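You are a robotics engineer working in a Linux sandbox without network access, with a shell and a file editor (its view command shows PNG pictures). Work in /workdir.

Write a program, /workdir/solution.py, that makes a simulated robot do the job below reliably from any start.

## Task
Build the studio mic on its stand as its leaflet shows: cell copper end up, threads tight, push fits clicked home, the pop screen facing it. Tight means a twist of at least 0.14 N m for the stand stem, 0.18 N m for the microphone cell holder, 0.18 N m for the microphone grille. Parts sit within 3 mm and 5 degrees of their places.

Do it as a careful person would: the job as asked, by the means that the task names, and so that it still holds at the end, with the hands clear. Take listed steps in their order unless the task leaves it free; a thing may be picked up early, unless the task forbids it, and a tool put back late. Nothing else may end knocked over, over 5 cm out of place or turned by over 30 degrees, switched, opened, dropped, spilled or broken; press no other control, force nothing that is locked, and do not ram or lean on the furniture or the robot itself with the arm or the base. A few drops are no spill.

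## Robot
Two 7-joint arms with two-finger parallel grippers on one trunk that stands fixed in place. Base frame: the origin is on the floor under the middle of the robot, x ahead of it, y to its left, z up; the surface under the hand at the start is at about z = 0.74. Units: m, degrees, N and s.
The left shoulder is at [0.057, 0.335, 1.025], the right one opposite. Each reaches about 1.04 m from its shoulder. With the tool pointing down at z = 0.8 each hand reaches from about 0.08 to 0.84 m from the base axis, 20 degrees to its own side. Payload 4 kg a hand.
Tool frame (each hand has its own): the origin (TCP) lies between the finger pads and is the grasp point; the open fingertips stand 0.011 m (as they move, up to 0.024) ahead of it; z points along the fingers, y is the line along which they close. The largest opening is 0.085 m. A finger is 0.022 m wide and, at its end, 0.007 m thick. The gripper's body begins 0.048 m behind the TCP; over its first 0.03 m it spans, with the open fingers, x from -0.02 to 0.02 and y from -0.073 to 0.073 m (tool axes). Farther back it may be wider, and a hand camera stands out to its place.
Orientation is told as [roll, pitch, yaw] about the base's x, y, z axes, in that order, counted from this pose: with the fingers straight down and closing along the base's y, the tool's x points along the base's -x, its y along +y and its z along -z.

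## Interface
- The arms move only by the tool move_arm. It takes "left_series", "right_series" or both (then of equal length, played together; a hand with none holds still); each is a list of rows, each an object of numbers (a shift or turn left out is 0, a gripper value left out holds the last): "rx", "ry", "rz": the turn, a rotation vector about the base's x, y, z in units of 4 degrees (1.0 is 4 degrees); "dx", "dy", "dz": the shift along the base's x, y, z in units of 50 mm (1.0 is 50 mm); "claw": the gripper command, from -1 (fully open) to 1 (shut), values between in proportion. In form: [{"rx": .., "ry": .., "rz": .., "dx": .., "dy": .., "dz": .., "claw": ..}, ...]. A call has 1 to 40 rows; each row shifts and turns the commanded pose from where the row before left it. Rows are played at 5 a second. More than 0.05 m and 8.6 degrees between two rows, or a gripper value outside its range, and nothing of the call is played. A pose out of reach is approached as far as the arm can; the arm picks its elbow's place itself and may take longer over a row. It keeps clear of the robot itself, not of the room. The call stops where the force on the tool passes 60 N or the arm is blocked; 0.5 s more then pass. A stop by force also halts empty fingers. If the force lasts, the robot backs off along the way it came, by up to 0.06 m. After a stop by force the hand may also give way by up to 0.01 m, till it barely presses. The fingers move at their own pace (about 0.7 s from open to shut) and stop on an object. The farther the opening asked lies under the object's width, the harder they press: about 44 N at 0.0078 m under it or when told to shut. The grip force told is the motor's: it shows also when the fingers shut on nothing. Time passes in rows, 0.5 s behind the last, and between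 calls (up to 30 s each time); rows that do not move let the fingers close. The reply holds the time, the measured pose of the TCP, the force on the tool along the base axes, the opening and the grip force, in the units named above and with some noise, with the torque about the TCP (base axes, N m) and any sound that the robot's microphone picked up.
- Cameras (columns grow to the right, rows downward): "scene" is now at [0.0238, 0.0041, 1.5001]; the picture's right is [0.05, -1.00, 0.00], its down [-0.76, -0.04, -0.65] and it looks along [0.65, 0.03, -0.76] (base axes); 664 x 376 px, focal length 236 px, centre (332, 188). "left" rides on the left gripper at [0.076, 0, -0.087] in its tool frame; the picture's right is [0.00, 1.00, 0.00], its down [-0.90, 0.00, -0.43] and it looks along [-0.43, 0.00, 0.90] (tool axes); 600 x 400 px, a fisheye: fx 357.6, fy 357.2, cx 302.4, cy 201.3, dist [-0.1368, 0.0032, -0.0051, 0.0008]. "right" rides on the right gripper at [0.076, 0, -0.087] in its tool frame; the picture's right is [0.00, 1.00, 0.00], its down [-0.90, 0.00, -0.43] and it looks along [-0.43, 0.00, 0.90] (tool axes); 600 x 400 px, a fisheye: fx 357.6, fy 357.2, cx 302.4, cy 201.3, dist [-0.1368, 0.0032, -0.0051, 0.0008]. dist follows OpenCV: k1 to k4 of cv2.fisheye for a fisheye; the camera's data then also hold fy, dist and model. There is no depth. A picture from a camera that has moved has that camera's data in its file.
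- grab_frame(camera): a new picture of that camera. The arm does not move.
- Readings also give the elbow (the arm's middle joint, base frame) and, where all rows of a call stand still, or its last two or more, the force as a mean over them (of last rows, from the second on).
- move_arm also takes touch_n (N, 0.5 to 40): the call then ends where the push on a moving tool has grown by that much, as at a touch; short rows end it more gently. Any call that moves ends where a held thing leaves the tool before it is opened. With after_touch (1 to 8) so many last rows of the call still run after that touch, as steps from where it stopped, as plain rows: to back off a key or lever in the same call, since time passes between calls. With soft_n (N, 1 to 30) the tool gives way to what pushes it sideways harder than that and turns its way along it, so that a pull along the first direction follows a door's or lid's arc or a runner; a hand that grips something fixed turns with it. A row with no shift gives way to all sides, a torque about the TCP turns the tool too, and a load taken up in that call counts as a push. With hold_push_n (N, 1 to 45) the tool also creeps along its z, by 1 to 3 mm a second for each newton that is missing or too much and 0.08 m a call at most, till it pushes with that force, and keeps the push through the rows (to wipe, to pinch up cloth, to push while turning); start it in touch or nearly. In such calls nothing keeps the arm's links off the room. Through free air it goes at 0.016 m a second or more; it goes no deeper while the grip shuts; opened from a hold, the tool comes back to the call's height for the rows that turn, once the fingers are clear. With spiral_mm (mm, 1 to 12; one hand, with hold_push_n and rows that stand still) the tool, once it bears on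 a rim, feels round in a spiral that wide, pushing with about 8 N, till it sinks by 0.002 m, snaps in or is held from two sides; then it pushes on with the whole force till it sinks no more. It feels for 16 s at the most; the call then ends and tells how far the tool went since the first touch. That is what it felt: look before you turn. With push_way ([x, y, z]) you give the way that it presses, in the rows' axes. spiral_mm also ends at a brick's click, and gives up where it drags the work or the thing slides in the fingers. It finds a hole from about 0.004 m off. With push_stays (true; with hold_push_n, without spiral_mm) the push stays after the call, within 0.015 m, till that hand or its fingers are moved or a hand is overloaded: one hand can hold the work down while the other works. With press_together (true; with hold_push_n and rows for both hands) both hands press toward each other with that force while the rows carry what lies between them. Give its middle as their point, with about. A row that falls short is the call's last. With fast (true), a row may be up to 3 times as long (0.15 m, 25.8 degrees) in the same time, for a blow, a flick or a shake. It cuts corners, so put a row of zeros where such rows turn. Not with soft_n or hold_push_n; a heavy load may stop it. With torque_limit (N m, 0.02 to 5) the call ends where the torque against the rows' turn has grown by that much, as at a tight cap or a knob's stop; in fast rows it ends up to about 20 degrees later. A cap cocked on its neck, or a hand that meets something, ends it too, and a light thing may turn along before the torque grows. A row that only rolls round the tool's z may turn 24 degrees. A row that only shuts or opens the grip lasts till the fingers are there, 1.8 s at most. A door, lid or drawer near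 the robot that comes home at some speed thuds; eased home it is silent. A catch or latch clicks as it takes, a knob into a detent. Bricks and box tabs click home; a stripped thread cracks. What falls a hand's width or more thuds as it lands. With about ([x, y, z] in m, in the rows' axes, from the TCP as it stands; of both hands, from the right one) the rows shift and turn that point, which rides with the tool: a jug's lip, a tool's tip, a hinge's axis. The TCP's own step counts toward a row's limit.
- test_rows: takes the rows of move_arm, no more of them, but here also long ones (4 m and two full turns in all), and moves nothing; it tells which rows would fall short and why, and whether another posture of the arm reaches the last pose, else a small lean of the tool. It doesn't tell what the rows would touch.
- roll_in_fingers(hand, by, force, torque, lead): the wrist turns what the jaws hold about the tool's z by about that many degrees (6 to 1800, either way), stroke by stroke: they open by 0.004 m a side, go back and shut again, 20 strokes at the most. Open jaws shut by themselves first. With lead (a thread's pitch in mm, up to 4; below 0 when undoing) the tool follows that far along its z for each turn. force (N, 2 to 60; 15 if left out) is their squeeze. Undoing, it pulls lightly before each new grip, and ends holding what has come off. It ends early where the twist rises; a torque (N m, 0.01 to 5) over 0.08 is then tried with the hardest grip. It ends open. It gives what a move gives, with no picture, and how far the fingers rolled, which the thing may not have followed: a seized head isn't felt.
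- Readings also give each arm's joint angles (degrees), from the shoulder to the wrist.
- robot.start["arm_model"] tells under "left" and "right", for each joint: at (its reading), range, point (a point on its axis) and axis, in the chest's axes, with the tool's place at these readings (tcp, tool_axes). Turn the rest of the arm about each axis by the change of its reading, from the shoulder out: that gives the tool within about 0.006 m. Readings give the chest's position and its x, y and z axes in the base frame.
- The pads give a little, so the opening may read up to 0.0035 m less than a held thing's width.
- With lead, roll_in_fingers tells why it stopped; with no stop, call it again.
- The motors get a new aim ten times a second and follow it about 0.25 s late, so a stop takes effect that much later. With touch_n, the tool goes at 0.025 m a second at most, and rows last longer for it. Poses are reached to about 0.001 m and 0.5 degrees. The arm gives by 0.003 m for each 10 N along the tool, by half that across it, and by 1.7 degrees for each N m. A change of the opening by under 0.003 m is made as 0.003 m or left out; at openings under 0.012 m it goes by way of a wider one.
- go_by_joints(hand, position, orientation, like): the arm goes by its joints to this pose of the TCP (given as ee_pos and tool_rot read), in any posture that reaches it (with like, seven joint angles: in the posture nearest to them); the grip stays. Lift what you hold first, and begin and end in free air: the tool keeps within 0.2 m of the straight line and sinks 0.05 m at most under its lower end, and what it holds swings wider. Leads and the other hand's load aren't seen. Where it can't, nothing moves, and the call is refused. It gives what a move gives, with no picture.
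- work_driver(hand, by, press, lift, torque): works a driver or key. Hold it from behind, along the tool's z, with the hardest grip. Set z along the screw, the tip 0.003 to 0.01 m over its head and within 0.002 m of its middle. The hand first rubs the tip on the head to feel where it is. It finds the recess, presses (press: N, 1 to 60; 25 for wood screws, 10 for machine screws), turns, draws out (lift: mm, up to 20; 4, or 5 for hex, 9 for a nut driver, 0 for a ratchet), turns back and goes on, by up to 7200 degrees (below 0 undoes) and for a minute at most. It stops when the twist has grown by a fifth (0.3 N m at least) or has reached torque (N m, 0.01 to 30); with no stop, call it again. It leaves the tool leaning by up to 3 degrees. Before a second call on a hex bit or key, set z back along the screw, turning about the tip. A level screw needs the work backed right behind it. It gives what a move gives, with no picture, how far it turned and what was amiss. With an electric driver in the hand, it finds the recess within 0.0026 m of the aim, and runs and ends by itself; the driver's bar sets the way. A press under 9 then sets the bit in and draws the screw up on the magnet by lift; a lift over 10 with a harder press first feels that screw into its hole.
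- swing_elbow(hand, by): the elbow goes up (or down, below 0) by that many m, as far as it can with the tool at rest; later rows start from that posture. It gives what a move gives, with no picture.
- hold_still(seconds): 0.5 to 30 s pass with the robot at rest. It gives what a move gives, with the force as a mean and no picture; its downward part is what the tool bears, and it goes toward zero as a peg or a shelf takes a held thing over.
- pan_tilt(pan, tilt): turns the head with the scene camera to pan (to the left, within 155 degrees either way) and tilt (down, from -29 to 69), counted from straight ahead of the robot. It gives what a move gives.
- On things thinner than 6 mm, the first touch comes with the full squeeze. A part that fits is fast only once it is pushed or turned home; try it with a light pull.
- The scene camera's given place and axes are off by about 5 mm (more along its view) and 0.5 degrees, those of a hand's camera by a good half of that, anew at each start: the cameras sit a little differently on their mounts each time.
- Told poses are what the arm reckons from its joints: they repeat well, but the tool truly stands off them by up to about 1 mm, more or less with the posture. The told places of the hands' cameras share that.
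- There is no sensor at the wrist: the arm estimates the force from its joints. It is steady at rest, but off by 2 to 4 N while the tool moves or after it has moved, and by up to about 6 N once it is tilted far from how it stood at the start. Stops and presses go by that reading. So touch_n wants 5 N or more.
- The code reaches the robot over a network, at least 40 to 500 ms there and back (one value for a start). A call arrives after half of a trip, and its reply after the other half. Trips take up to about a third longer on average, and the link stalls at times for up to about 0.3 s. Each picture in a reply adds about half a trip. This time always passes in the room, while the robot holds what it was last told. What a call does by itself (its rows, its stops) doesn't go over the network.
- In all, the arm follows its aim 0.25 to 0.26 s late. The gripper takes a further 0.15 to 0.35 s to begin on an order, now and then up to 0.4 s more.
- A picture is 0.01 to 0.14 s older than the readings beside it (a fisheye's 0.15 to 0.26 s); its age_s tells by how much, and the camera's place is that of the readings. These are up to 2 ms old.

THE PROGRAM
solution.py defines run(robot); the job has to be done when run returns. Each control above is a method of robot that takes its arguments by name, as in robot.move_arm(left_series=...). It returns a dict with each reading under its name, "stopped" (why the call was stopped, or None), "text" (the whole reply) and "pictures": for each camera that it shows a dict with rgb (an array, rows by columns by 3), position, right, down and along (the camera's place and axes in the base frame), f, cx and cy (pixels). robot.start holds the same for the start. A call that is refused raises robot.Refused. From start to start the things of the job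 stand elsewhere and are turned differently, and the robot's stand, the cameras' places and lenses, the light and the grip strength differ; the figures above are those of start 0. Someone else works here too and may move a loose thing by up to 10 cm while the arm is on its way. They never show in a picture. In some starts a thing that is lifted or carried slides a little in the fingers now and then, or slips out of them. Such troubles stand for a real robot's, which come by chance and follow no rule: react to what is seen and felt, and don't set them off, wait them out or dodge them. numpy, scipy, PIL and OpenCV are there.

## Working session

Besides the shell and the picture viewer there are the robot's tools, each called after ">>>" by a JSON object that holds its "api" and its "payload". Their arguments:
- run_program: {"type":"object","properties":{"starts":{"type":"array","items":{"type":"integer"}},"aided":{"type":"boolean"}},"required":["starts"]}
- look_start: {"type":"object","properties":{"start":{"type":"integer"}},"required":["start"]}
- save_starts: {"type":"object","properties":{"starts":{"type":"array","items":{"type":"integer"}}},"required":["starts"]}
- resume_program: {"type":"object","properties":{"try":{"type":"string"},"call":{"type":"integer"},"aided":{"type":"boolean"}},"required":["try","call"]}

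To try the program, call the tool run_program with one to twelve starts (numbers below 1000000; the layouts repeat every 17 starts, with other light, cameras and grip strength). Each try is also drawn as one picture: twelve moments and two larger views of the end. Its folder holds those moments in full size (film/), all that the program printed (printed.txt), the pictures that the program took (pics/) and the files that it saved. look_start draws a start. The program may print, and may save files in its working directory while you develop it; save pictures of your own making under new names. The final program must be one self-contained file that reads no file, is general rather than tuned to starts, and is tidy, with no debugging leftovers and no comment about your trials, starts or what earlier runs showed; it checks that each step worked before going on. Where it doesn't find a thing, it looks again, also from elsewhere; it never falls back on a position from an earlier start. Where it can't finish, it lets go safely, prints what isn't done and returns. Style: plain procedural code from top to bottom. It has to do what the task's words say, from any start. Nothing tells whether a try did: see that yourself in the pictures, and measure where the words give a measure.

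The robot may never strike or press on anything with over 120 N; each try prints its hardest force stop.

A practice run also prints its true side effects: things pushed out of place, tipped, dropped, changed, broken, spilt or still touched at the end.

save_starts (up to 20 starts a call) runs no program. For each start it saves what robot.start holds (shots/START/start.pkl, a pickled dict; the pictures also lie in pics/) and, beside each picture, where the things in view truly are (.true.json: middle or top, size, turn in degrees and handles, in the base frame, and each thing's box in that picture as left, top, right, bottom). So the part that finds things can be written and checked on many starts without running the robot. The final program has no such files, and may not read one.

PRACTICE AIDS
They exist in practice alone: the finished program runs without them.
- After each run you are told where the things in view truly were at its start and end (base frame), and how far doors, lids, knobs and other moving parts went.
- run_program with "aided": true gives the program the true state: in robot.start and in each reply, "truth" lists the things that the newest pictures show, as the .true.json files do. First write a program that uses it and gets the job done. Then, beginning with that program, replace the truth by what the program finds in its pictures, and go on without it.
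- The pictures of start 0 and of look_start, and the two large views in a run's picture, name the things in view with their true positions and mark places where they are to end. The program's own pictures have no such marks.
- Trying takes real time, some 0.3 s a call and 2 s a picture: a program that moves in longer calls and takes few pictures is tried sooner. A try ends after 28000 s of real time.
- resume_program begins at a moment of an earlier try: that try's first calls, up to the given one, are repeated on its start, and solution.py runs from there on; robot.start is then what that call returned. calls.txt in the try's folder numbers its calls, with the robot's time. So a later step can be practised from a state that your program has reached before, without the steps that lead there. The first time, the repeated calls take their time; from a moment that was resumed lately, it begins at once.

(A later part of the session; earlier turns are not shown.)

```bash
cd /workdir && cat src/e_find.py
```

```text
# ---------------------------------------------------------------- finding things

def point_on(thing, height):
    """The point of a thing's axis that is so many mm from its foot."""
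    return thing['foot'] + thing['axis'] * height * MM


def middle(thing):
    return point_on(thing, (thing['rings'][0][0] + thing['rings'][-1][1]) / 2)


def extent(thing):
    """About how far the thing reaches out from its middle along the table."""
    half = (thing['rings'][-1][1] - thing['rings'][0][0]) / 2 * length(thing['axis'][:2])
    return np.hypot(half, max(ring[2] for ring in thing['rings'])) * MM


def likeness(thing, views, shifts=np.zeros((1, 3))):
    """How well (0 to 1) edges and colours agree with the thing, at each of these shifts."""
    found, seen = np.zeros((2, 2, len(shifts)))
    for view in views:
        edges, _, normals, worth = outline(thing, view)
        faces, colours, areas = skin(thing, view)
        for colour in set(colours):
            areas[colours == colour] /= np.sqrt(areas[colours == colour].sum())
        groups = ((edges, np.rint(bearing(normals) / 22.5).astype(int) % 8, worth),
                  (faces, [CUES.index(colour) for colour in colours], areas))
        for group, (points, cues, weights) in enumerate(groups):
            pixels = project(view, points)
            slopes = (project(view, points + np.eye(3)[:, None] * MM) - pixels) / MM
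            rows, columns = pixel_index(view, pixels + np.tensordot(shifts, slopes, 1))
            weights = weights / max(weights.sum(), 1e-9)
            found[group] += view['cues'][cues, rows, columns] @ weights / 255
            seen[group] += view['open'][rows, columns] @ weights
    return np.sqrt((found / np.maximum(seen, 0.7)).prod(0))


def best_views(views, point, count):
    """The nearest of the views that show a point and its surroundings."""
    around = point + towards(np.arange(0, 360, 60)) * 20 * MM
    showing = [view for view in views if in_view(view, around).mean() > 0.6]
    if 'disc' in THINGS and point[2] < THINGS['disc']['foot'][2] - 0.07:
        showing = [view for view in showing if hidden_by(THINGS['disc'], view['position'], around).mean() < 0.4]
    return sorted(showing, key=lambda view: length(view['position'] - point) / view['focal'][0])[:count]


def scan(thing, views, reach):
    """The thing at the place within reach (mm along x, y, z) where it agrees best, with that likeness."""
    count = 8 if all(reach) else 15
    shifts = grid(*[np.linspace(-side, side, count if side else 1) for side in reach]).reshape(-1, 3) * MM
    scores = likeness(thing, views, shifts)
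    return dict(thing, foot=thing['foot'] + shifts[scores.argmax()], likeness=scores.max())


def resting(name, site, slope, heading):
    """The thing at rest on the height of the site, its telltale ring over that site."""
    rise, run = np.sin(np.radians(slope)), np.cos(np.radians(slope))
    axis = towards(heading) * run + UP * rise
    lowest = min(height * rise - ring[2] * run for ring in RINGS[name] for height in ring[:2])
    telltale = np.mean([ring[:2] for ring in RINGS[name] if ring[4] == LOOKS[name][0]])
    return make_thing(name, site - (axis * FLAT * telltale + UP * lowest) * MM, axis)


def cue_share(views, points, cue):
    """How much of a cue the views that show these points see there."""
    indices = [pixel_index(view, project(view, points)) for view in views]
    found = sum(view['cues'][CUES.index(cue)][index] / 255 for view, index in zip(views, indices))
    return found / (sum(view['open'][index] for view, index in zip(views, indices)) + 0.1 * len(views))


def other_parts():
    return [THINGS[name] for name in PARTS if name in THINGS and name != 'screen']


def sites(name, views):
    """The places that show most of a thing's colour, with table round them and no other thing on them."""
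    cells = grid(*[np.arange(a, b, 5 * MM) for a, b in WORK_AREA], [TABLE])[:, :, 0]
    colour = LOOKS[name][0]
    radius = max(ring[2] for ring in RINGS[name] if ring[4] == colour)
    layers = [cells + UP * height * MM for height in (6, 18, 30, 42)]
    strength = np.max([cv2.GaussianBlur(cue_share(views, layer, colour) * (1 - cue_share(views, layer, 'table')) ** 3,
                                        (0, 0), 1 if name == 'disc' else radius / 9) for layer in layers], axis=0)
    strength *= ramp(cv2.GaussianBlur(cue_share(views, cells, 'table'), (0, 0), 6 + radius / 10), -0.05, 0.7)
    if name == 'disc':
        strength *= cue_share(views, cells + UP * 180 * MM, colour) * (ROOM['heights'][map_index(cells)] > 0)
    if name != 'base':
        strength[ROOM['bulky'][map_index(cells)]] = 0
        strength[length(cells - THINGS['base']['foot']) < 68 * MM] *= 0.15 if colour in ('dark', 'metal') else 3
    for other in other_parts():
        strength.flat[hidden_by(other, middle(other) + UP, cells.reshape(-1, 3), -6)] = 0
    while strength.max() > 0.04:
        site = cells.reshape(-1, 3)[strength.argmax()]
        strength[length(cells - site) < (radius + 14) * MM] = 0
        on_base = name != 'base' and length(site - THINGS['base']['foot']) < 58 * MM
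        yield site + UP * MM * (144 if name == 'disc' else 18 * on_base)


def most_like(things, count=1):
    return sorted(things, key=lambda thing: -thing['likeness'])[:count]


def judged(name, thing, views, play):
    """The thing fitted to the views, with its likeness; none where it would lie inside of something else."""
    fit([thing], views, play)
    points = solid_points(thing, 4)
    inside = name in PARTS and (ROOM['bulky'][map_index(points)].mean() > 0.15 + 0.4 * (play is LOOSE)
                                or points[:, 2].min() < TABLE - 4 * MM
                                or np.mean([np.any([is_inside(other, points) for other in [THINGS['base'], *other_parts()]], 0)]) > 0.3)
    return dict(thing, likeness=0 if inside else likeness(thing, views)[0])


def at_rest(name, views):
    """Guesses at a thing that rests on the table or on the base, site by site."""
    for site in itertools.islice(sites(name, views), 12):
        near = best_views(views, site + UP * 20 * MM, 5)
        guesses = []
        for slope in LOOKS[name][1]:
            headings = range(0, 360, 360 if abs(slope) == 90 else 12)
            guesses += most_like([scan(resting(name, site, slope, heading), near[:3], 14 * FLAT) for heading in headings], 2)
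        yield [judged(name, thing, near, STANDING) for thing in guesses if thing['likeness'] > 0.3]


def without_known(view):
    """The view with everything blanked out that is known, but for the base's plate."""
    mask = view['open'].astype(np.uint8)
    known = [dict(THINGS['base'], rings=THINGS['base']['rings'][2:]), NOW.get('pin'), THINGS.get('disc'), THINGS.get('screen')]
    for thing in filter(None, known + other_parts()):
        for ring in thing['rings']:
            blank(mask, view, solid_points(dict(thing, rings=[ring]), 5), 2)
    return dict(view, open=mask > 0, cues=view['cues'] * mask)


def astray(name, views):
    """Guesses at a part in any posture, wherever one of its colours shows: it may have fallen against something."""
    views = [without_known(view) for view in views]
    cells = grid(*[np.arange(a - 0.06, b + 0.06, 6 * MM) for a, b in WORK_AREA], TABLE + np.arange(6, 66, 6) * MM)
    free = (1 - cue_share(views, cells, 'table')) ** 3 * (cv2.erode(ROOM['bulky'] * 1.0, round_brush(0.01)) == 0)[map_index(cells)]
    dark, off_base = cue_share(views, cells, 'dark'), length((cells - THINGS['base']['foot']) * FLAT) > 66 * MM
    slopes = range(-90 * (len(RINGS[name]) > 1 or name == 'liner'), 91, 18)
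    axes = [towards(heading) * np.cos(slope) + UP * np.sin(slope) for slope in np.radians(slopes)
            for heading in np.linspace(0, 360, int(20 * np.cos(slope)) + 1, endpoint=False)]
    heights = {ring[4]: np.mean(ring[:2]) for ring in sorted(RINGS[name], key=lambda ring: ring[1] - ring[0])}
    strengths = {colour: ndimage.gaussian_filter(free * (dark * off_base if colour == 'dark' else
                                                         cue_share(views, cells, colour) * (1 - dark) ** 2), 0.8)
                 for colour in heights}
    for _, (colour, strength) in itertools.product(range(3), strengths.items()):
        site = cells.reshape(-1, 3)[strength.argmax()]
        strength[length((cells - site) * FLAT) < 25 * MM] = 0
        near = best_views(views, site, 5)
        guesses = [scan(make_thing(name, site - axis * heights[colour] * MM, axis), near[:3], (10, 10, 10)) for axis in axes]
        yield [judged(name, thing, near, LOOSE) for thing in most_like(guesses, 6) if thing['likeness'] > 0.3]


def find(name, views):
    """Looks for a thing in these views and notes its place; tells whether it is there."""
    best = {'likeness': 0}
    for guesses in itertools.chain(at_rest(name, views), astray(name, views) if name in PARTS else ()):
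        best = most_like([best, *guesses])[0]
        if best['likeness'] > 0.72:
            break
    if best['likeness'] > SURE:
        THINGS[name] = best
    return best['likeness'] > SURE


def find_pin(views, near=0.0, spread=180):
    """The base's pin for the pop screen, which is on a circle round the stud, at about this bearing; or None."""
    base = THINGS['base']
    centre, best = point_on(base, PARTS['screen']['seat']), {'likeness': 0}
    for angle in near + np.arange(-spread, spread + 1, 4):
        pin = make_thing('pin', centre + towards(angle) * PIN_CIRCLE)
        ends = np.array([point_on(pin, 3), point_on(pin, 13)])
        showing = best_views([view for view in views if not hidden_by(base, view['position'], ends, -3).any()], centre, 5)
        best = max(best, dict(scan(pin, showing, 2 * FLAT), views=showing), key=lambda thing: thing['likeness'])
    if best['likeness'] < 0.25:
        return None
    fit([best], best.pop('views'), STANDING, (3, 2, 1.5))
    return best


def disc_of(screen):
    return make_thing('disc', screen['foot'] + screen['axis'] * DISC_HEIGHT, screen['face'])


def screen_of(disc, axis):
    return dict(make_thing('screen', disc['foot'] - axis * DISC_HEIGHT, axis), face=disc['axis'])


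def find_screen(views):
    """The pop screen stands under its disc; if it has fallen, its rod runs from the disc along the table."""
    THINGS.pop('screen', None)
    if 'disc' in THINGS and THINGS['disc']['foot'][2] > TABLE + 0.1:
        fit([THINGS['disc']], views, (5, 5, 3, 0.5, 0.5, 10))
        THINGS['screen'] = screen_of(THINGS['disc'], UP)
        board = (length((map_cells() - THINGS['screen']['foot']) * FLAT) < 0.11) & ~ROOM['bulky']
        ROOM['heights'][board] = np.minimum(ROOM['heights'][board], 25 * MM)
    elif find('fallen disc', views):
        disc = THINGS['disc'] = THINGS.pop('fallen disc')
        fit([disc], views, LOOSE, others=[THINGS['base']])
        axes = [axis for axis in towards(np.arange(0, 360, 2)) @ thing_axes(disc).T if abs(axis[2]) < 0.4]
        rods = [scan(screen_of(disc, axis), best_views(views, disc['foot'] - axis * 0.12, 4), 14 * FLAT) for axis in axes]
        screen = max(rods, key=lambda thing: thing['likeness'])
        screen = screen_of(disc, unit(disc['foot'] - middle(screen)))
        fit([screen], views, LOOSE, others=[THINGS['base'], disc])
        if likeness(screen, best_views(views, middle(screen), 5))[0] > 0.7 * SURE:
            THINGS['screen'] = screen


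# ---------------------------------------------------------------- the map of what is in the way

def map_index(points):
    index = np.rint((points[..., :2] - MAP_CORNER) / MAP_CELL).astype(int)
    return np.clip(index[..., 0], 0, MAP_SHAPE[0] - 1), np.clip(index[..., 1], 0, MAP_SHAPE[1] - 1)


def map_cells():
    return grid(*[corner + np.arange(count) * MAP_CELL for corner, count in zip(MAP_CORNER, MAP_SHAPE)], [TABLE])[:, :, 0]


def round_brush(radius):
    return cv2.getStructuringElement(cv2.MORPH_ELLIPSE, (2 * round(radius / MAP_CELL) + 1,) * 2)


def map_room(views):
    """Maps how high things may stand: all space is taken but that through which a camera sees bare table."""
    bare = []
    for view in views:
        table = cv2.medianBlur(view['cues'][CUES.index('table')], 5) // 128
        _, patches, sizes, _ = cv2.connectedComponentsWithStats(table)
        bare.append((table > 0) & (sizes[patches, cv2.CC_STAT_AREA] > 1500))
    cells = map_cells()[::2, ::2]
    heights, taken = np.zeros(cells.shape[:2], np.float32), np.ones(cells.shape[:2], bool)
    for height in np.arange(0, 0.3, 0.01):
        indices = [pixel_index(view, project(view, cells[taken] + UP * height)) for view in views]
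        showing = sum(view['open'][index] for view, index in zip(views, indices))
        taken[taken] = sum(mask[index] for mask, index in zip(bare, indices)) < 1 + (showing > 3) * (height == 0)
        heights[taken] = height + 0.01
    heights[taken] = 1
    # The leaflets lean back, which cannot be seen against the table.
    rows = np.arange(len(cells))[:, None]
    last_bare = np.maximum.accumulate(np.where(heights == 0, rows, -1))
    paper = (cv2.blur(cue_share(views, cells, 'metal'), (15, 15)) > 0.15) & (last_bare >= 0)
    paper &= cv2.dilate(cv2.erode(heights, np.ones((11, 23))), np.ones((15, 25))) > 0
    heights[paper] = np.minimum((rows - last_bare) * 2 * MAP_CELL * 2.6, np.minimum(heights, 0.28))[paper]
    heights = cv2.dilate(heights.repeat(2, 0).repeat(2, 1), np.ones((2, 2)), anchor=(0, 0))
    walled = (np.median(heights[40:180], axis=0) > 0.5) & (map_cells()[0, :, 1] > 0.35)
    ROOM['wall'] = map_cells()[0, walled, 1].min(initial=0.7)
    ROOM.update(heights=heights, bulky=cv2.dilate(cv2.erode(heights, round_brush(0.033)), round_brush(0.036)) > 0)


def unmap(thing):
    """Takes a part off the room's map, since it will not stay where it is."""
    around = length((map_cells() - middle(thing))[..., :2]) < extent(thing) + 10 * MM
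    ROOM['heights'][around & ((thing is THINGS['base']) | ~ROOM['bulky'])] = 0
    ROOM['bulky'][around & (thing is THINGS['base'])] = False


def solid_points(thing, spacing):
    blocks = []
    for low, high, radius, _, _ in thing['rings']:
        block = box_points([(-radius, radius), (-radius, radius), (low, high)], spacing)
        block[:, :2] *= radius / np.maximum(length(block[:, :2]), radius)[:, None]
        blocks.append(block)
    return thing['foot'] + np.vstack(blocks) @ thing_axes(thing).T * MM


def obstacles(without=()):
    """For each of MARGINS: the heights that a hand has to stay above, and the points of the slender pop screen."""
    heights, slender = ROOM['heights'].copy(), np.zeros((0, 3))
    for name in THINGS.keys() - set(without):
        if name in ('screen', 'disc'):
            slender = np.vstack([slender, solid_points(THINGS[name], 12)])
        else:
            points = solid_points(THINGS[name], 2)
            np.maximum.at(heights, map_index(points), points[:, 2] - TABLE)
    grown = [cv2.dilate(heights, round_brush(margin)) for margin in MARGINS]
    return [dict(heights=TABLE + heights + margin * (heights > 0.02), slender=slender, margin=margin)
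            for heights, margin in zip(grown, MARGINS)]
```

```bash
cd /workdir && cat src/f_plan.py src/g_handle.py
```

```text
# ---------------------------------------------------------------- planning

def other_hand(hand):
    return 'left' if hand == 'right' else 'right'


def load_of(hand):
    return HELD['thing'] if HELD.get('hand') == hand else None


def load_points(held):
    return [solid_points(thing, 7) for thing in ([held, disc_of(held)] if 'face' in held else [held])]


def hand_body(opening, held=None):
    """Points that fill the hand and what it holds, and boxes round them, in the tool frame."""
    spacings = [7] * 4 + [12] * 5 + [20, 14, 20, 28]
    blocks = [box_points(box, spacing * MM) for box, spacing in zip(hand_boxes(opening), spacings)]
    blocks += load_points(held) if held else []
    return np.vstack(blocks), np.array([(block.min(0), block.max(0)) for block in blocks])


def strain(hand, poses):
    """How near the arm is to its limits at these poses: 0 is at ease, and 1 is out of reach."""
    wrist, elbow, (twist, bend, roll) = arm_posture(hand, poses)
    span, parked = length(wrist - SHOULDER[hand]), PARK[other_hand(hand)][:2]
    return np.max([ramp(span, 0.68, 0.729), ramp(span, 0.36, 0.29), ramp(bend, 45, 22), ramp(bend, 105, 114),
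                   ramp(abs(twist), 110, 160), ramp(abs(roll), 110, 165), ramp(wrist[:, 0], 0.27, 0.19),
                   ramp(length(wrist[:, :2] - parked), 0.3, 0.22), ramp(length(poses[:, :2] - parked), 0.26, 0.2),
                   ramp(ROOM['wall'] - elbow[:, 1], 0.13, 0.08), ramp(ROOM['wall'] - wrist[:, 1], 0.11, 0.065)], axis=0)


def along(way):
    """Closely spaced poses on the straight lines between these."""
    return np.vstack([np.linspace(a, b, 2 + int(length(b[:3] - a[:3]) / 0.012 + length(b[3:] - a[3:]) / 6))
                      for a, b in zip(way, way[1:])])


def is_clear(poses, body, room, allowance=0.0):
    axes, (points, boxes), margin = tool_axes(poses), body, room['margin'] - allowance
    points = poses[:, None, :3] + points @ axes.transpose(0, 2, 1)
    if (points[..., 2] < room['heights'][map_index(points)] - allowance).any():
        return False
    slender = ((room['slender'] - poses[:, None, :3]) @ axes).reshape(-1, 1, 3)
    slender = slender[length(slender[:, 0, :2]) < 0.125]
    return not ((slender > boxes[:, 0] - margin) & (slender < boxes[:, 1] + margin)).all(2).any()


def detours(start, goal):
    """Ways from one pose to another, shortest first."""
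    chance = np.random.default_rng(0)
    ways = [np.array([start, goal])]
    for _ in range(300):
        way = np.array([start, start, goal, goal])
        way[1:3, :2] += chance.choice([0, 0, 0.3], (2, 1)) * [[1], [-1]] * (goal - start)[:2]
        way[1:3, :2] += chance.choice([0, 1], (2, 1)) * chance.normal([-0.03, 0], 0.08, (2, 2))
        way[1:3, 2] = np.maximum(way[1:3, 2], chance.uniform(0.85, 1.06))
        way[1:3, 3:5] *= chance.choice([0, 1], (2, 1))
        way[1:3, 5] = start[5] + np.sort(chance.choice([0, 0, 0.3, 0.7, 1, 1], 2)) * (goal - start)[5]
        ways.append(way)
    return sorted(ways, key=lambda way: length(np.diff(way, axis=0) * [1, 1, 1, 1e-3, 1e-3, 3e-4]).sum() + 0.01 * len(way))


def find_way(hand, start, goal, body):
    ways = detours(start, goal)
    for room in obstacles():
        if is_clear(np.array([start, goal]), body, room, MM):
            for way in ways:
                poses = along(way)[2:-1]
                if not len(poses) or strain(hand, poses).max() < 1 and is_clear(poses, body, room, MM):
                    return list(way[1:])
    return []


def travel(hand, goal):
    """Takes a hand to a pose round whatever is in the way, once the other hand is parked."""
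    other = other_hand(hand)
    if goal is not PARK[hand] and length((pose_now(other) - PARK[other])[:3]) > 0.02:
        travel(other, PARK[other])
    body = hand_body(opening_now(hand), load_of(hand))
    for _ in range(3):
        if not is_clear(pose_now(hand)[None], body, obstacles()[-1], MM):
            rise(hand, 0.025)
    way = find_way(hand, pose_now(hand), unwound(hand, goal), body)
    if not way:
        raise RuntimeError(f'the {hand} hand has no free way')
    NOW['haven'].pop(hand, None)
    for pose in way:
        if length((pose - pose_now(hand)) * [1, 1, 1, MM, MM, MM]) > 1.5 * MM:
            move(hand, pose)
    NOW['haven'][hand] = way[-1]
    if goal is PARK[hand] and abs(NOW[hand + '_joint angles'][2]) > 50:
        go_untwisted(hand, goal)


def easiest(options, without, held=None, suits=None):
    """The best of these options for bringing a hand down to a pose, with the pose to start from; or None.

    Each option has a hand, a pose, an opening and a cost, to which strain and lack of room add.
    """
    reachable = []
    for hand in SIDE:
        own = [option for option in options if option['hand'] == hand]
        poses = np.array([option['pose'] for option in own]).reshape(-1, 6)
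        for option, effort in zip(own, strain(hand, poses) if own else ()):
            if effort < 1:
                reachable.append(dict(option, cost=option['cost'] + 2 * effort ** 2 + NOW['chance'].uniform(0, NOW['whim'])))
    rooms, best, bodies = obstacles(without), None, {}
    for option in sorted(reachable, key=lambda option: option['cost']):
        hand, opening = option['hand'], option['opening']
        pose = option['pose'] = unwound(hand, option['pose'])
        if best and option['cost'] >= best['cost']:
            break
        if opening not in bodies:
            bodies[opening] = hand_body(opening, held)
        back = -tool_axes(pose)[:, 2]
        for (tight, room), way in itertools.product(enumerate(rooms), (UP, back / back[2])):
            above = shifted(pose, way * option.get('rise', 0.08))
            cost, poses = option['cost'] + 0.7 * tight ** 2, along([pose, above])
            if ((not best or cost < best['cost']) and is_clear(poses[:1], bodies[opening], room)
                    and strain(hand, poses).max() < 1 and is_clear(poses, bodies[opening], room)
                    and find_way(hand, PARK[hand], above, bodies[opening]) and (not suits or suits(option))):
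                best = dict(option, cost=cost, above=above)
    return best


def grips(name, thing, slants):
    """Options for gripping a part across its axis; slant is the axis's angle from the tool's toward the camera."""
    options = []
    axis, floor = thing['axis'], max(solid_points(thing, 4)[:, 2].min(), TABLE)
    for slant, cost in slants.items():
        cosine, sine = towards(slant)[:2]
        corner = 8 * abs(cosine) + 11 * abs(sine)
        height = (19.5 if name == 'base' else PARTS[name]['hold']) + corner
        if abs(slant) >= 40:
            height = min(height, 0.65 * thing['rings'][-1][1])
        width = 2 * MM * max(ring[2] for ring in thing['rings'] if ring[1] > height - corner)
        for roll in range(0, 360, 10):
            y = thing_axes(thing) @ towards(roll)
            axes = np.array([cosine * np.cross(axis, y) + sine * axis, y, sine * np.cross(axis, y) - cosine * axis]).T
            if axes[2, 2] > -0.49 or abs(y[2]) > 0.55:
                continue
            position = point_on(thing, height) - axes[:, 2] * (fingertip(width) - 8 * MM)
            for spare, hand in itertools.product((18 * MM, 8 * MM), SIDE):
                lowest = position[2] - abs(axes[2]) @ [11 * MM, (width + spare) / 2 + 8 * MM, fingertip(width)]
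                lift = max(0, floor + 1.4 * MM - lowest)
                if lift < 9 * MM:
                    options.append(dict(hand=hand, pose=make_pose(position + UP * lift, axes), width=width,
                                        opening=width + spare, cost=cost + 4 * abs(y[2]) + (spare < 10 * MM)))
    for option in options:
        hand, pose = option['hand'], option['pose']
        away = pose[:3] - SHOULDER[hand]
        option['cost'] += 3 * length(away) + abs(wrap(pose[5] - bearing(away))) / 300
    return options


def carried(thing, turn, shift):
    ways = {key: turn @ thing[key] for key in ('axis', 'face') if key in thing}
    return dict(thing, foot=turn @ thing['foot'] + shift, **ways)


def placed(thing, pose):
    """A thing that is given in the tool frame, in the base frame."""
    return carried(thing, tool_axes(pose), pose[:3])


def in_tool(thing, pose):
    return carried(thing, tool_axes(pose).T, -pose[:3] @ tool_axes(pose))


def set_downs(hand, held, width, standing, near):
    """Options for setting a held part on a free spot that both hands reach, standing or lying."""
    slant = np.degrees(np.arctan2(held['axis'][0], -held['axis'][2]))
    lean = slant if standing else slant - 90 * np.sign(slant)
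    free = (obstacles()[-1]['heights'] <= TABLE + MM) & ~ROOM['kept']
    room = cv2.distanceTransform(free.astype(np.uint8), cv2.DIST_L2, 5) * MAP_CELL
    spots = box_points([(0.3, 0.62), (-0.22, 0.16), (TABLE, TABLE)], 0.025)
    spots = spots[(room[map_index(spots)] > 0.04) & np.all([length(spots - at) < 0.72 for at in SHOULDER.values()], 0)]
    body, part, options = hand_body(width, held)[0], np.vstack(load_points(held)), []
    for heading in range(0, 360, 15):
        pose = np.r_[0, 0, 0, towards(heading - 90)[:2] * lean, heading]
        axes = tool_axes(pose)
        lowest = max((body @ axes[2]).min(), (part @ axes[2]).min() - 1.5 * MM)
        offset = -middle(placed(held, pose)) * FLAT + UP * (0.1 * MM - lowest)
        for spot in spots:
            cost = 4 * length(spot - near) + 2.5 * ramp(room[map_index(spot)], 0.075, 0.04) + 2 * ramp(spot[1], 0.06, 0.16)
            options.append(dict(hand=hand, pose=shifted(pose, spot + offset), opening=width + 22 * MM,
                                cost=cost + abs(wrap(heading - pose_now(hand)[5])) / 200))
    return options


# ---------------------------------------------------------------- looking and feeling

def look(hand, held=None):
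    call('hold_still', seconds=0.5)
    call('grab_frame', camera=hand)
    return make_view(hand, NOW['pictures'][hand], held)


def tour():
    """Views of the whole table, from other places each time."""
    views = []
    for hand, (x, y, lean, heading) in itertools.product(('right', 'left'), VIEWPOINTS):
        for inward in (0, 0.04, 0.08):
            pose = np.array([x - inward, (y - inward) * SIDE[hand], 1.03, 0, -lean, heading * SIDE[hand]])
            pose = shifted(pose, NOW['chance'].uniform(-0.03, 0, 3) * FLAT * min(NOW['whim'], 1))
            if is_clear(pose[None], hand_body(opening_now(hand), load_of(hand)), obstacles()[0]):
                travel(hand, pose)
                views.append(look(hand, load_of(hand)))
                break
    return views


def survey(views=()):
    """Finds the base and all loose parts. The first survey also maps the room and calibrates the cameras."""
    first, views = not THINGS, [*views, *tour()]
    away = {*BUILT, 'fallen disc', 'disc' if HELD.get('name') == 'screen' else HELD.get('name')}
    lost = [name for name in LOOKS if name not in away and not (name in THINGS and confirm(name, views))]
    for name in set(lost) - {'base'}:
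        THINGS.pop(name, None)
    for name in lost:
        if not find(name, views):
            if name == 'base':
                raise RuntimeError('the base is not to be seen')
            continue
        if first and name in ('base', 'liner', 'grille'):
            fit([THINGS[key] for key in THINGS if key != 'disc'], views, STANDING, (10, 6, 4, 3, 2, 1.5), calibrate=True)
        if first and name == 'base':
            map_room(views)
        if first and name != 'disc':
            unmap(THINGS[name])
    NOW['pin'] = find_pin(views) or NOW['pin']
    if HELD.get('name') != 'screen':
        find_screen(views)


def confirm(name, views, others=()):
    """Tells whether a thing is still about where it was noted, and notes its place more closely."""
    views = best_views(views, middle(THINGS[name]), 5) or views
    thing = scan(THINGS[name], views, 7 * FLAT)
    fit([thing], views, STANDING, others=others)
    there = likeness(thing, views)[0] > (SURE if len(views) > 1 else 0.7 * SURE)
    if there:
        THINGS[name] = thing
    return there


def check_table(view):
    """Makes sure that no thing has left bare table where it was noted."""
    for name in THINGS.keys() - {'screen'}:
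        points, _, areas = skin(THINGS[name], view)
        if np.average(cue_share([view], points, 'table'), weights=areas) > 0.6 and not confirm(name, [view]):
            raise RuntimeError(f'the {name} is no longer where it was')


def nudge(hand, shift):
    """Shifts a hand; short sideways steps are asked for less, since the arm overdoes them."""
    sideways = shift * FLAT
    move(hand, shifted(pose_now(hand), shift - unit(sideways) * min(0.4 * length(sideways), 0.6 * MM)))


def steer(hand, goal):
    """Works a hand right onto a pose nearby."""
    move(hand, goal)
    for _ in range(4):
        miss = (goal - pose_now(hand))[:3]
        if length(miss[:2]) < 0.3 * MM:
            break
        nudge(hand, miss)


def creep(hand, goal, force=10, step=5 * MM):
    """Goes slowly toward a pose; tells whether the hand met something on the way."""
    start = pose_now(hand)
    rows = int(np.clip(np.ceil(length((goal - start)[:3]) / step), 1, 40))
    return play(hand, np.linspace(start, goal, rows + 1), touch_n=force)


def touch(hand, depth, force=5):
    """Lowers a hand by that much at most; tells whether it came to bear on something."""
    return creep(hand, shifted(pose_now(hand), -UP * depth), force, 2 * MM if force == 5 else 1.25 * MM)


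def ease_off(hand):
    """Takes the push off what a hand bears on."""
    rise(hand, NOW[hand + '_wrist_force'][2] * 0.3 * MM)


def rise(hand, height):
    play(hand, np.linspace(pose_now(hand), shifted(pose_now(hand), UP * height), 2 + int(abs(height) / 0.025)))


# ---------------------------------------------------------------- taking parts and putting them down

def held_now():
    return placed(HELD['thing'], pose_now(HELD['hand']))


def close_on(hand, name, width):
    set_opening(hand, width - 1.2 * MM if name == 'liner' else 0)
    if not -4.5 * MM < opening_now(hand) - width < 2.5 * MM:
        set_opening(hand, max(width, opening_now(hand)) + 10 * MM)
        raise RuntimeError(f'the fingers did not get hold of the {name}')


def let_go(spare=14 * MM):
    hand, width = HELD['hand'], HELD['width']
    HELD.clear()
    set_opening(hand, width + spare)


def take(name, grip, centre=False):
    """Checks a part's place from close by and grips it. A first grip at right angles centres it."""
    hand, seen = grip['hand'], grip.get('by', name)
    set_opening(hand, grip['opening'])
    travel(hand, grip['above'])
    view, before = look(hand), THINGS[seen]
    if not confirm(seen, [view]):
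        raise RuntimeError(f'the {name} is not where it was')
    check_table(view)
    after = THINGS[seen]
    turn = turned(np.degrees(np.cross(before['axis'], after['axis'])) * UP)
    pose = unwound(hand, make_pose(after['foot'] + turn @ (grip['pose'][:3] - before['foot']), turn @ tool_axes(grip['pose'])))
    pose[2] = grip['pose'][2]
    back, poses = grip['above'] - grip['pose'], [pose]
    if centre:
        body, room = hand_body(grip['opening']), obstacles([name])[1]
        sweeps = [along([pose + back, pose + back + quarter, pose + quarter, pose]) for quarter in QUARTER_TURNS]
        poses = [pose + quarter for quarter, sweep in zip(QUARTER_TURNS, sweeps)
                 if strain(hand, sweep).max() < 1 and is_clear(sweep, body, room)][:1] + poses
    move(hand, poses[0] + back)
    if creep(hand, shifted(poses[0], UP * MM)):
        raise RuntimeError(f'the hand met something on its way to the {name}')
    for pose in poses:
        if pose is not poses[0]:
            set_opening(hand, grip['opening'])
        steer(hand, pose)
        close_on(hand, name, grip['width'])
    held = in_tool(THINGS.pop(name), pose_now(hand))
    if name == 'screen':
        del THINGS['disc']
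    held['foot'] *= [len(poses) == 1, 0, 1]
    HELD.update(hand=hand, name=name, width=grip['width'], thing=held, back=back[:3])


def lift_out():
    move(HELD['hand'], shifted(pose_now(HELD['hand']), HELD['back']))


def check_hold(view):
    """Measures how the part sits in the fingers; tells whether that is still as it was gripped."""
    pose, before = pose_now(HELD['hand']), HELD['thing']
    axes = tool_axes(pose)
    views = [dict(view, position=(view['position'] - pose[:3]) @ axes, axes=axes.T @ view['axes'])]
    firm, slid = dict(before), scan(before, views, np.array([9, 0, 9]))
    fit([firm], views, (0.7, 0.4, 0.01, 0.02, 0.02, 0.02), (4, 3, 2))
    fit([slid], views, (2, 0.4, 2, 0.1, 4, 0.1), (6, 4, 3, 2))
    scores = [likeness(thing, views)[0] for thing in (firm, slid)]
    if max(scores) < 0.2:
        if NOW[HELD['hand'] + '_grip_force'] > 5 and opening_now(HELD['hand']) > 3 * MM:
            return False
        let_go()
        raise RuntimeError('the fingers are empty')
    stayed = scores[0] > 0.75 * scores[1] and -3.2 * MM < (firm['foot'] - before['foot'])[0] < 2 * MM
    HELD['thing'] = firm if stayed else slid
    return stayed


def put_down(standing=True, near=None):
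    """Sets the held part on a free spot; gives the height of its foot, as the hand reckons it."""
    hand, name = HELD['hand'], HELD['name']
    near = middle(held_now()) if near is None else near
    for _ in range(3):
        spot = easiest(set_downs(hand, HELD['thing'], HELD['width'], standing, near), (), HELD['thing'])
        if not spot:
            raise RuntimeError(f'there is no room to put the {name} down')
        travel(hand, spot['above'])
        view = look(hand)
        if check_hold(view):
            break
    check_table(view)
    if not creep(hand, spot['pose'] + (spot['above'] - spot['pose']) / 8):
        touch(hand, 16 * MM)
    thing = held_now()
    axis, height = (UP, 0) if standing else (unit(thing['axis'] * FLAT), max(ring[2] for ring in thing['rings']))
    THINGS[name] = dict(thing, foot=thing['foot'] * FLAT + UP * (TABLE + height * MM), axis=axis)
    if name == 'screen':
        THINGS['disc'] = disc_of(THINGS[name])
    let_go(spot['opening'] - HELD['width'])
    move(hand, spot['above'])
    return thing['foot'][2]


def shift_part(name):
    """Moves a part to a free spot: onto its foot if a hand can do that, or else so that one can next time."""
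    thing = THINGS[name]
    upright = {slant: abs(slant) / 30 for slant in (0, 15, -15, 30, -30, 42, -42, 55, -55)}
    lying = {slant: abs(abs(slant) - 90) / 30 for slant in (90, -90, 70, -70, 110, -110, 55, -55, 125, -125)}
    for standing, slants in ((True, upright if thing['axis'][2] > 0.9 else {55: 0, 45: 1, 35: 2, -55: 2, -45: 2}), (False, lying)):
        def has_spot(grip):
            held = in_tool(thing, grip['pose'])
            return easiest(set_downs(grip['hand'], held, grip['width'], standing, thing['foot']), (), held)

        grip = easiest(grips(name, thing, slants), [name], suits=has_spot)
        if grip:
            take(name, grip)
            lift_out()
            put_down(standing)
            return
    raise RuntimeError(f'no hand gets at the {name}')


def grip_from_above(name):
    """Stands a part where a hand gets at it from straight above, and gives that grip."""
    for _ in range(4):
        thing = THINGS[name]
        on_stand = length((thing['foot'] - THINGS['base']['foot'])[:2]) < 5 * MM
        grip = thing['axis'][2] > 0.99 and easiest(grips(name, dict(thing, axis=UP), {0: 0}), [name] + ['base'] * int(on_stand))
        if grip:
            return grip
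        shift_part(name)
    raise RuntimeError(f'the {name} could not be stood up')


def fetch(name):
    take(name, grip_from_above(name), centre=True)
    lift_out()
```

```bash
cd /workdir && cat src/h_job.py
```

```text
# ---------------------------------------------------------------- setting parts on the stand

def top_of(thing, beyond=0.0):
    """The height of a standing thing's top, leaving out what is within so many mm of its axis."""
    return point_on(thing, max(ring[1] for ring in thing['rings'] if ring[2] > beyond))[2]


def go_over(point, hands, opening, held=None):
    """Takes one of these hands to a point, fingers down and with room to roll; gives that hand."""
    options = [dict(hand=hand, pose=np.r_[point, 0, 0, bearing(point - SHOULDER[hand]) + roll], opening=opening, rise=MM,
                    cost=abs(roll) / 60 + 5 * length(pose_now(hand)[:3] - point))
               for hand in hands for roll in range(-150, 151, 15)]
    best = easiest(options, (), held)
    if not best:
        raise RuntimeError('no hand gets over the place')
    travel(best['hand'], best['pose'])
    return best['hand']


def line_up(name, target):
    """Fetches a part and holds it over a standing thing; gives the middle of that thing's top."""
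    for tries_left in (3, 2, 1, 0):
        fetch(name)
        hand, held = HELD['hand'], HELD['thing']
        go_over(THINGS[target]['foot'] * FLAT + UP * (top_of(THINGS[target]) + 38 * MM + held['foot'][2]),
                [hand], opening_now(hand), held)
        view = look(hand)
        if check_hold(view) or not tries_left:
            if not confirm(target, [view], [held_now()]):
                raise RuntimeError(f'the {target} is not where it was')
            check_table(view)
            whole = THINGS[target]
            crown = dict(whole, rings=[ring for ring in whole['rings'] if point_on(whole, ring[1] + 62)[2] > top_of(whole)])
            fit([crown], [view], (1, 1, 0.1, 0.02, 0.02, 1), (3, 2, 1.5), others=[held_now()])
            return crown['foot'] * FLAT + UP * top_of(crown)
        put_down()


def feel_in(top, deep_enough, lowest, spread=0.7 * MM):
    """Lowers the held part from over a point, trying places round it till its foot gets deep enough."""
    hand = HELD['hand']
    places = [towards(angle) * ring * spread for ring, count in enumerate((1, 6, 9)) for angle in range(0, 360, 360 // count)]
    for gap in (16 * MM, 9 * MM):
        nudge(hand, top + UP * gap - held_now()['foot'])
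    for place in places:
        for gap in (5 * MM, 2.5 * MM):
            nudge(hand, top + place + UP * gap - held_now()['foot'])
        for force in (5, 7):
            touch(hand, held_now()['foot'][2] - lowest, force)
            if held_now()['foot'][2] < deep_enough:
                return
        top = top * FLAT + held_now()['foot'] * UP
        rise(hand, 8 * MM)
    raise RuntimeError(f'the {HELD["name"]} does not go on')


def set_on(name):
    part, top = PARTS[name], line_up(name, 'base')
    seat = point_on(THINGS['base'], part['seat'])[2]
    NOW['loose'] |= 'clicks' in part
    feel_in(top, seat + part['proud'] * MM, seat + (2 if name == 'liner' else -4) * MM)


def is_set_on(name):
    off = THINGS[name]['foot'] - point_on(THINGS['base'], PARTS[name]['seat'])
    return length(off[:2]) < 5 * MM and off[2] < (PARTS[name]['proud'] + 0.5) * MM


def rise_over(hand, thing, gap=34 * MM):
    """Lifts a hand clear of the stand and of a part on it."""
    rise(hand, max(top_of(thing), top_of(THINGS['base'])) + gap - pose_now(hand)[2])


def leave_on_stand():
    """Lets go of the held part where it is and takes the fingers up clear of it."""
    hand, thing = HELD['hand'], held_now()
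    THINGS[HELD['name']] = dict(thing, axis=UP)
    let_go()
    rise_over(hand, thing)


def screw_tight(name):
    """Turns a threaded part on till its twist is reached, and reached again at once."""
    if not HELD:
        take(name, grip_from_above(name))
        touch(HELD['hand'], 4 * MM)
    for _ in range(5):
        call('roll_in_fingers', hand=HELD['hand'], by=1800, force=20, torque=PARTS[name]['twist'], lead=1.25)
        if 'rose to the torque' in NOW['text'] and NOW['fingers rolled'] < 45:
            return
    leave_on_stand()
    raise RuntimeError(f'the {name} does not come tight')


def feel_top(name):
    """Sets the fingertips on a part on the stand; gives the hand and how far the part is above its seat."""
    part, base = PARTS[name], THINGS['base']
    home = make_thing(name, point_on(base, part['seat']))
    opening, tip = part['feel'] * MM, fingertip(part['feel'] * MM) + 1.8 * MM
    now = THINGS.get(name, make_thing(name, base['foot'] * FLAT + UP * top_of(base)))
    start = base['foot'] * FLAT + UP * (max(top_of(now), top_of(base)) + 34 * MM)
    hand = min(SIDE, key=lambda hand: length(pose_now(hand)[:3] - start))
    if length(pose_now(hand)[:3] - start) > 4 * MM:
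        hand = go_over(start, SIDE, 0.06)
        steer(hand, np.r_[start, 0, 0, pose_now(hand)[5]])
    set_opening(hand, opening)
    for _ in range(2):
        touch(hand, pose_now(hand)[2] - tip - top_of(home, part['feel'] / 2) + 8.5 * MM)
    proud = pose_now(hand)[2] - tip - top_of(home, part['feel'] / 2)
    THINGS.pop(name, None)
    if proud < -5.6 * MM:
        raise RuntimeError(f'the {name} is neither to be seen nor on the stand')
    THINGS[name] = dict(now, foot=home['foot'] + UP * proud)
    return hand, proud


def press_home(hand):
    """Pushes harder and harder, till the loose push fit clicks."""
    for force in (14, 18, 24, 30, 35, 40):
        if NOW['loose']:
            touch(hand, 0.05, force)
    if NOW['loose']:
        rise(hand, -4 * MM)
        touch(hand, 0.05, 40)


def try_sleeve():
    """The sleeve's ends look alike, but the preamp's catch lies less deep in the upper one."""
    for _ in range(4):
        if THINGS['sleeve'].get('right way up'):
            return
        grip_from_above('sleeve')
        if max(length((THINGS['sleeve']['foot'] - at) * FLAT) for at in SHOULDER.values()) > 0.665:
            shift_part('sleeve')
        rim = line_up('preamp', 'sleeve')
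        feel_in(rim, rim[2] - 3 * MM, rim[2] - 11 * MM)
        in_sleeve = held_now()['foot'][2]
        rise(HELD['hand'], 0.04)
        depth = RINGS['sleeve'][0][1] - (in_sleeve - put_down()) / MM
        print(f'the preamp sinks {depth:.1f} mm into the sleeve')
        if 3.4 < depth < 5.35:
            THINGS['sleeve']['right way up'] = True
        elif 5.35 <= depth < 7:
            THINGS['sleeve'].update(foot=rim, axis=-UP)
    if not THINGS['sleeve'].get('right way up'):
        raise RuntimeError("the sleeve's upper end was not found")


def build(name):
    """Puts a part on the stand, fastens it, and feels that it is home."""
    part = PARTS[name]
    if name not in THINGS:
        rise(feel_top(name)[0], 0.04)
    if not is_set_on(name):
        if name == 'sleeve':
            try_sleeve()
        set_on(name)
    if 'twist' in part:
        screw_tight(name)
    if HELD:
        leave_on_stand()
    hand, proud = feel_top(name)
    for force in (25, 30, 35):
        if NOW['loose']:
            press_home(hand)
        elif proud > 2.5 * MM:
            touch(hand, proud + 0.015, 7 if name == 'liner' else force)
        else:
            break
        rise_over(hand, THINGS[name])
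        if force > 25:
            roll = SIDE[hand] * NOW[hand + '_joint angles'][6]
            travel(hand, pose_now(hand) + np.sign(roll) * QUARTER_TURNS[0])
        hand, proud = feel_top(name)
    rise_over(hand, THINGS[name], 45 * MM)
    if proud > 2.5 * MM or NOW['loose']:
        raise RuntimeError(f'the {name} is not home')
    del THINGS[name]
    rings = [(low + part['seat'], high + part['seat'], *rest) for low, high, *rest in RINGS[name]]
    THINGS['base']['rings'] = sorted([*THINGS['base']['rings'], *rings], key=lambda ring: ring[1])


# ---------------------------------------------------------------- the base and the pop screen

def distance_to_line(points, start, end):
    way = (end - start) * FLAT
    share = np.clip(((points - start) * way).sum(-1) / (length(way) ** 2 + 1e-12), 0, 1)
    return length((points - start - way * share[..., None]) * FLAT)


def parts_in_way(start, end):
    return [name for name in PARTS if name in THINGS and name != 'screen' and length(end - start) > MM
            and distance_to_line(solid_points(THINGS[name], 12), start, end).min() < 70 * MM]


def working_place():
    """The nearest place for the base at which both hands reach the stand and have room to roll."""
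    start, cells = THINGS['base']['foot'], map_cells()[::3, ::3]
    low, tall = (cells[ROOM['heights'][::3, ::3] > height] for height in (0.015, 0.08))
    pin = NOW['pin']['foot'] - start
    best, lowest_cost = start, np.inf
    for shift in [np.zeros(3), *sorted(box_points([(-0.25, 0.15), (-0.2, 0.2), (0, 0)], 0.012), key=length)]:
        spot, spare = start + shift, 0.012 * shift.any()
        reaches = [spot - SHOULDER['right'], spot - SHOULDER['left'], spot + pin - SHOULDER['left']]
        if (length(shift) < lowest_cost and length(np.array(reaches) * FLAT).max() < 0.655 - spare and spot[0] > 0.4
                and length((spot - THINGS['disc']['foot']) * FLAT) > 0.14 + spare and length(tall - spot).min() > 0.13
                and (not spare or distance_to_line(low, start + unit(shift) * 0.01, spot).min() > 64 * MM)):
            cost = length(shift) + 0.04 * len(parts_in_way(start, spot))
            if cost < lowest_cost:
                best, lowest_cost = spot, cost
    return best


def slide_base(shift):
    """Drags the base along the table by its stud."""
    grip = easiest(grips('base', THINGS['base'], {0: 0, 12: 1, -12: 1}), ['base'],
                   suits=lambda grip: easiest([dict(grip, pose=shifted(grip['pose'], shift))], ['base']))
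    if not grip:
        raise RuntimeError('no hand gets at the base')
    take('base', grip)
    hand, start = grip['hand'], pose_now(grip['hand'])
    THINGS['base'] = held_now()
    HELD.clear()
    creep(hand, shifted(start, shift), 35)
    set_opening(hand, grip['opening'] + 20 * MM)
    for thing in (THINGS['base'], NOW['pin']):
        thing['foot'] = thing['foot'] + (pose_now(hand) - start)[:3] * FLAT
    rise(hand, 0.08)
    if not confirm('base', [look(hand)]):
        raise RuntimeError('the base did not follow the hand')


def place_base():
    """Brings the base to its working place, once the parts in its way are set aside."""
    for _ in range(3):
        start, end = THINGS['base']['foot'], working_place()
        ROOM['kept'] = distance_to_line(map_cells(), start, end) < 64 * MM
        if length(end - start) < MM:
            return
        for name in parts_in_way(start, end):
            shift_part(name)
        slide_base(end - start)


def pin_bearing():
    return bearing(NOW['pin']['foot'] - THINGS['base']['foot'])


def screen_pose(held, foot, side):
    """The pose of a hand that holds the pop screen upright on this foot, with one side (0 or 180) to the stand."""
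    across = unit(np.cross(held['axis'], held['face']))
    axes = turned(UP * (pin_bearing() + side)) @ [np.cross(across, held['axis']), across, held['axis']]
    return make_pose(foot - axes @ held['foot'], axes)


def beside_pin(hand, held):
    """The best way for this hand to hold the pop screen just outside the pin, or None."""
    options = []
    for side in (0, 180):
        pose = screen_pose(held, NOW['pin']['foot'] + UP * 25 * MM, side)
        if strain(hand, pose[None])[0] < 1:
            options += [dict(hand=hand, pose=shifted(pose, towards(pin_bearing() + turn) * gap), side=side,
                             opening=8 * MM, rise=MM, cost=abs(turn) / 60 - 50 * gap)
                        for turn in (0, 40, -40, 70, -70) for gap in (0.04, 0.02, 0.003)]
    return easiest(options, ['screen', 'disc'], held)


def take_screen():
    """Pinches the disc from above; fingers that close askew turn the pop screen on its foot."""
    for _ in range(3):
        if THINGS['screen']['axis'][2] < 0.9:
            shift_part('screen')
    screen, options = THINGS['screen'], []
    for hand, side, askew, lean, spare in itertools.product(
            SIDE, (90, -90), (0, 20, -20, 35, -35, 45, -45), (0, 10, -10, 20, -20), (26, 14)):
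        heading = bearing(screen['face']) + side + askew
        pose = np.r_[screen['foot'] + UP * (DISC_HEIGHT + 14 * MM), towards(heading - 90)[:2] * lean, heading]
        options.append(dict(hand=hand, pose=pose, by='disc', width=6 * MM, opening=(spare + 0.6 * abs(askew)) * MM,
                            held=dict(in_tool(screen, pose), face=np.array([0.0, 1.0, 0.0])),
                            cost=abs(askew) / 15 + abs(lean) / 10 - spare / 3, rise=0.055))
    grip = easiest(options, ['screen', 'disc'], suits=lambda grip: beside_pin(grip['hand'], grip['held']))
    if not grip or screen['axis'][2] < 0.9:
        raise RuntimeError('no hand gets at the pop screen')
    take('screen', grip)
    HELD['thing']['face'] = grip['held']['face']


def set_screen_on(hand):
    """Carries the pop screen to the base, sees how it hangs and where the pin is, and lowers it onto the pin."""
    beside = beside_pin(hand, HELD['thing'])
    if not beside:
        raise RuntimeError('the pin is out of reach')
    travel(hand, beside['pose'])
    view, before = look(hand), held_now()
    screen = scan(scan(before, [view], 20 * FLAT), [view], 3 * FLAT)
    pads = before['foot'] + before['axis'] * length(HELD['thing']['foot'])
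    screen['axis'] = unit(pads - screen['foot'])
    fit([screen], [view], (3, 3, 1, 0.5, 0.5, 1))
    HELD['thing'] = in_tool(screen, pose_now(hand))
    pin = confirm('base', [view], [screen]) and find_pin([view], pin_bearing(), 28)
    if not pin:
        raise RuntimeError('the pin is not where it was')
    NOW.update(pin=pin, loose=True)
    top = point_on(pin, RINGS['pin'][0][1])
    move(hand, unwound(hand, screen_pose(HELD['thing'], top + UP * 16 * MM, beside['side'])))
    feel_in(top, top[2] - 7 * MM, pin['foot'][2] - 10 * MM, 1.3 * MM)


def fit_screen():
    """Pushes the pop screen onto the base's pin, its disc facing the microphone."""
    on_pin = length(THINGS['screen']['foot'] - NOW['pin']['foot']) < 11 * MM
    take_screen()
    hand = HELD['hand']
    if not on_pin:
        lift_out()
        set_screen_on(hand)
    askew = wrap(2 * (pin_bearing() - bearing(held_now()['face']))) / 2
    if abs(askew) > 2:
        pose = pose_now(hand)
        move(hand, unwound(hand, make_pose(pose[:3], turned(UP * askew) @ tool_axes(pose))))
    press_home(hand)
    if NOW['loose']:
        rise(hand, 0.04)
        raise RuntimeError('the pop screen did not click')
    ease_off(hand)
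    THINGS.update(screen=held_now(), disc=disc_of(held_now()))
    let_go(8 * MM)
    rise(hand, 0.06)
    NOW['haven'].pop(hand)
    if not confirm('disc', [look(hand)]):
        raise RuntimeError('the pop screen is not to be seen on its pin')


# ---------------------------------------------------------------- the job

def begin(robot):
    NOW.update(robot.start, robot=robot, chance=np.random.default_rng(0), whim=0.0, loose=False, haven={})
    MOUNT.update({hand: np.zeros(6) for hand in SIDE})
    ROOM.update(heights=np.zeros(MAP_SHAPE, np.float32), bulky=np.zeros(MAP_SHAPE, bool),
                kept=np.zeros(MAP_SHAPE, bool), wall=0.7)
    NOW['first views'] = [make_view(hand, robot.start['pictures'][hand]) for hand in SIDE]


def look_round():
    """Parks both hands and makes the first survey."""
    for hand in ('right', 'left'):
        aside = np.array([0.4, 0.29 * SIDE[hand], 1.09])
        roll = np.clip(SIDE[hand] * NOW[hand + '_joint angles'][6], -160, 160)
        go_untwisted(hand, np.r_[aside, 0, 0, bearing(aside - SHOULDER[hand]) - roll])
        move(hand, PARK[hand])
    survey(NOW['first views'])


def recover():
    """Backs out of a step that went wrong, and finds everything anew."""
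    NOW['whim'] += 0.4
    for hand in SIDE:
        if HELD.get('hand') != hand and NOW[hand + '_grip_force'] > 1:
            set_opening(hand, opening_now(hand) + 10 * MM)
        if hand in NOW['haven']:
            move(hand, NOW['haven'].pop(hand))
    if THINGS:
        try:
            if HELD:
                put_down(HELD['thing']['axis'][2] < -0.45)
        finally:
            survey()


def persist(name):
    """Does one step, with some more tries where it goes wrong; tells whether it is done."""
    step = {'survey': look_round, 'base': place_base, 'screen': fit_screen}.get(name, lambda: build(name))
    NOW['whim'] = 0.0
    for attempt in range(TRIES):
        try:
            if attempt:
                recover()
            step()
            return True
        except (RuntimeError, ValueError) as trouble:
            print(f'{name}: {trouble}')
        except KeyError as missing:
            print(f'{name}: the {missing} has not been found')
    return False


def run(robot):
    begin(robot)
    try:
        for name in ['survey', 'base', *PARTS]:
            if not persist(name):
                recover()
                break
            BUILT.extend({name} & PARTS.keys())
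        for hand in SIDE:
            travel(hand, PARK[hand])
    except (RuntimeError, ValueError, KeyError) as trouble:
        print(f'the hands could not be parked: {trouble}')
    missing = [name for name in PARTS if name not in BUILT]
    print('not fitted: ' + ', '.join(missing) if missing else 'the microphone is built')
```

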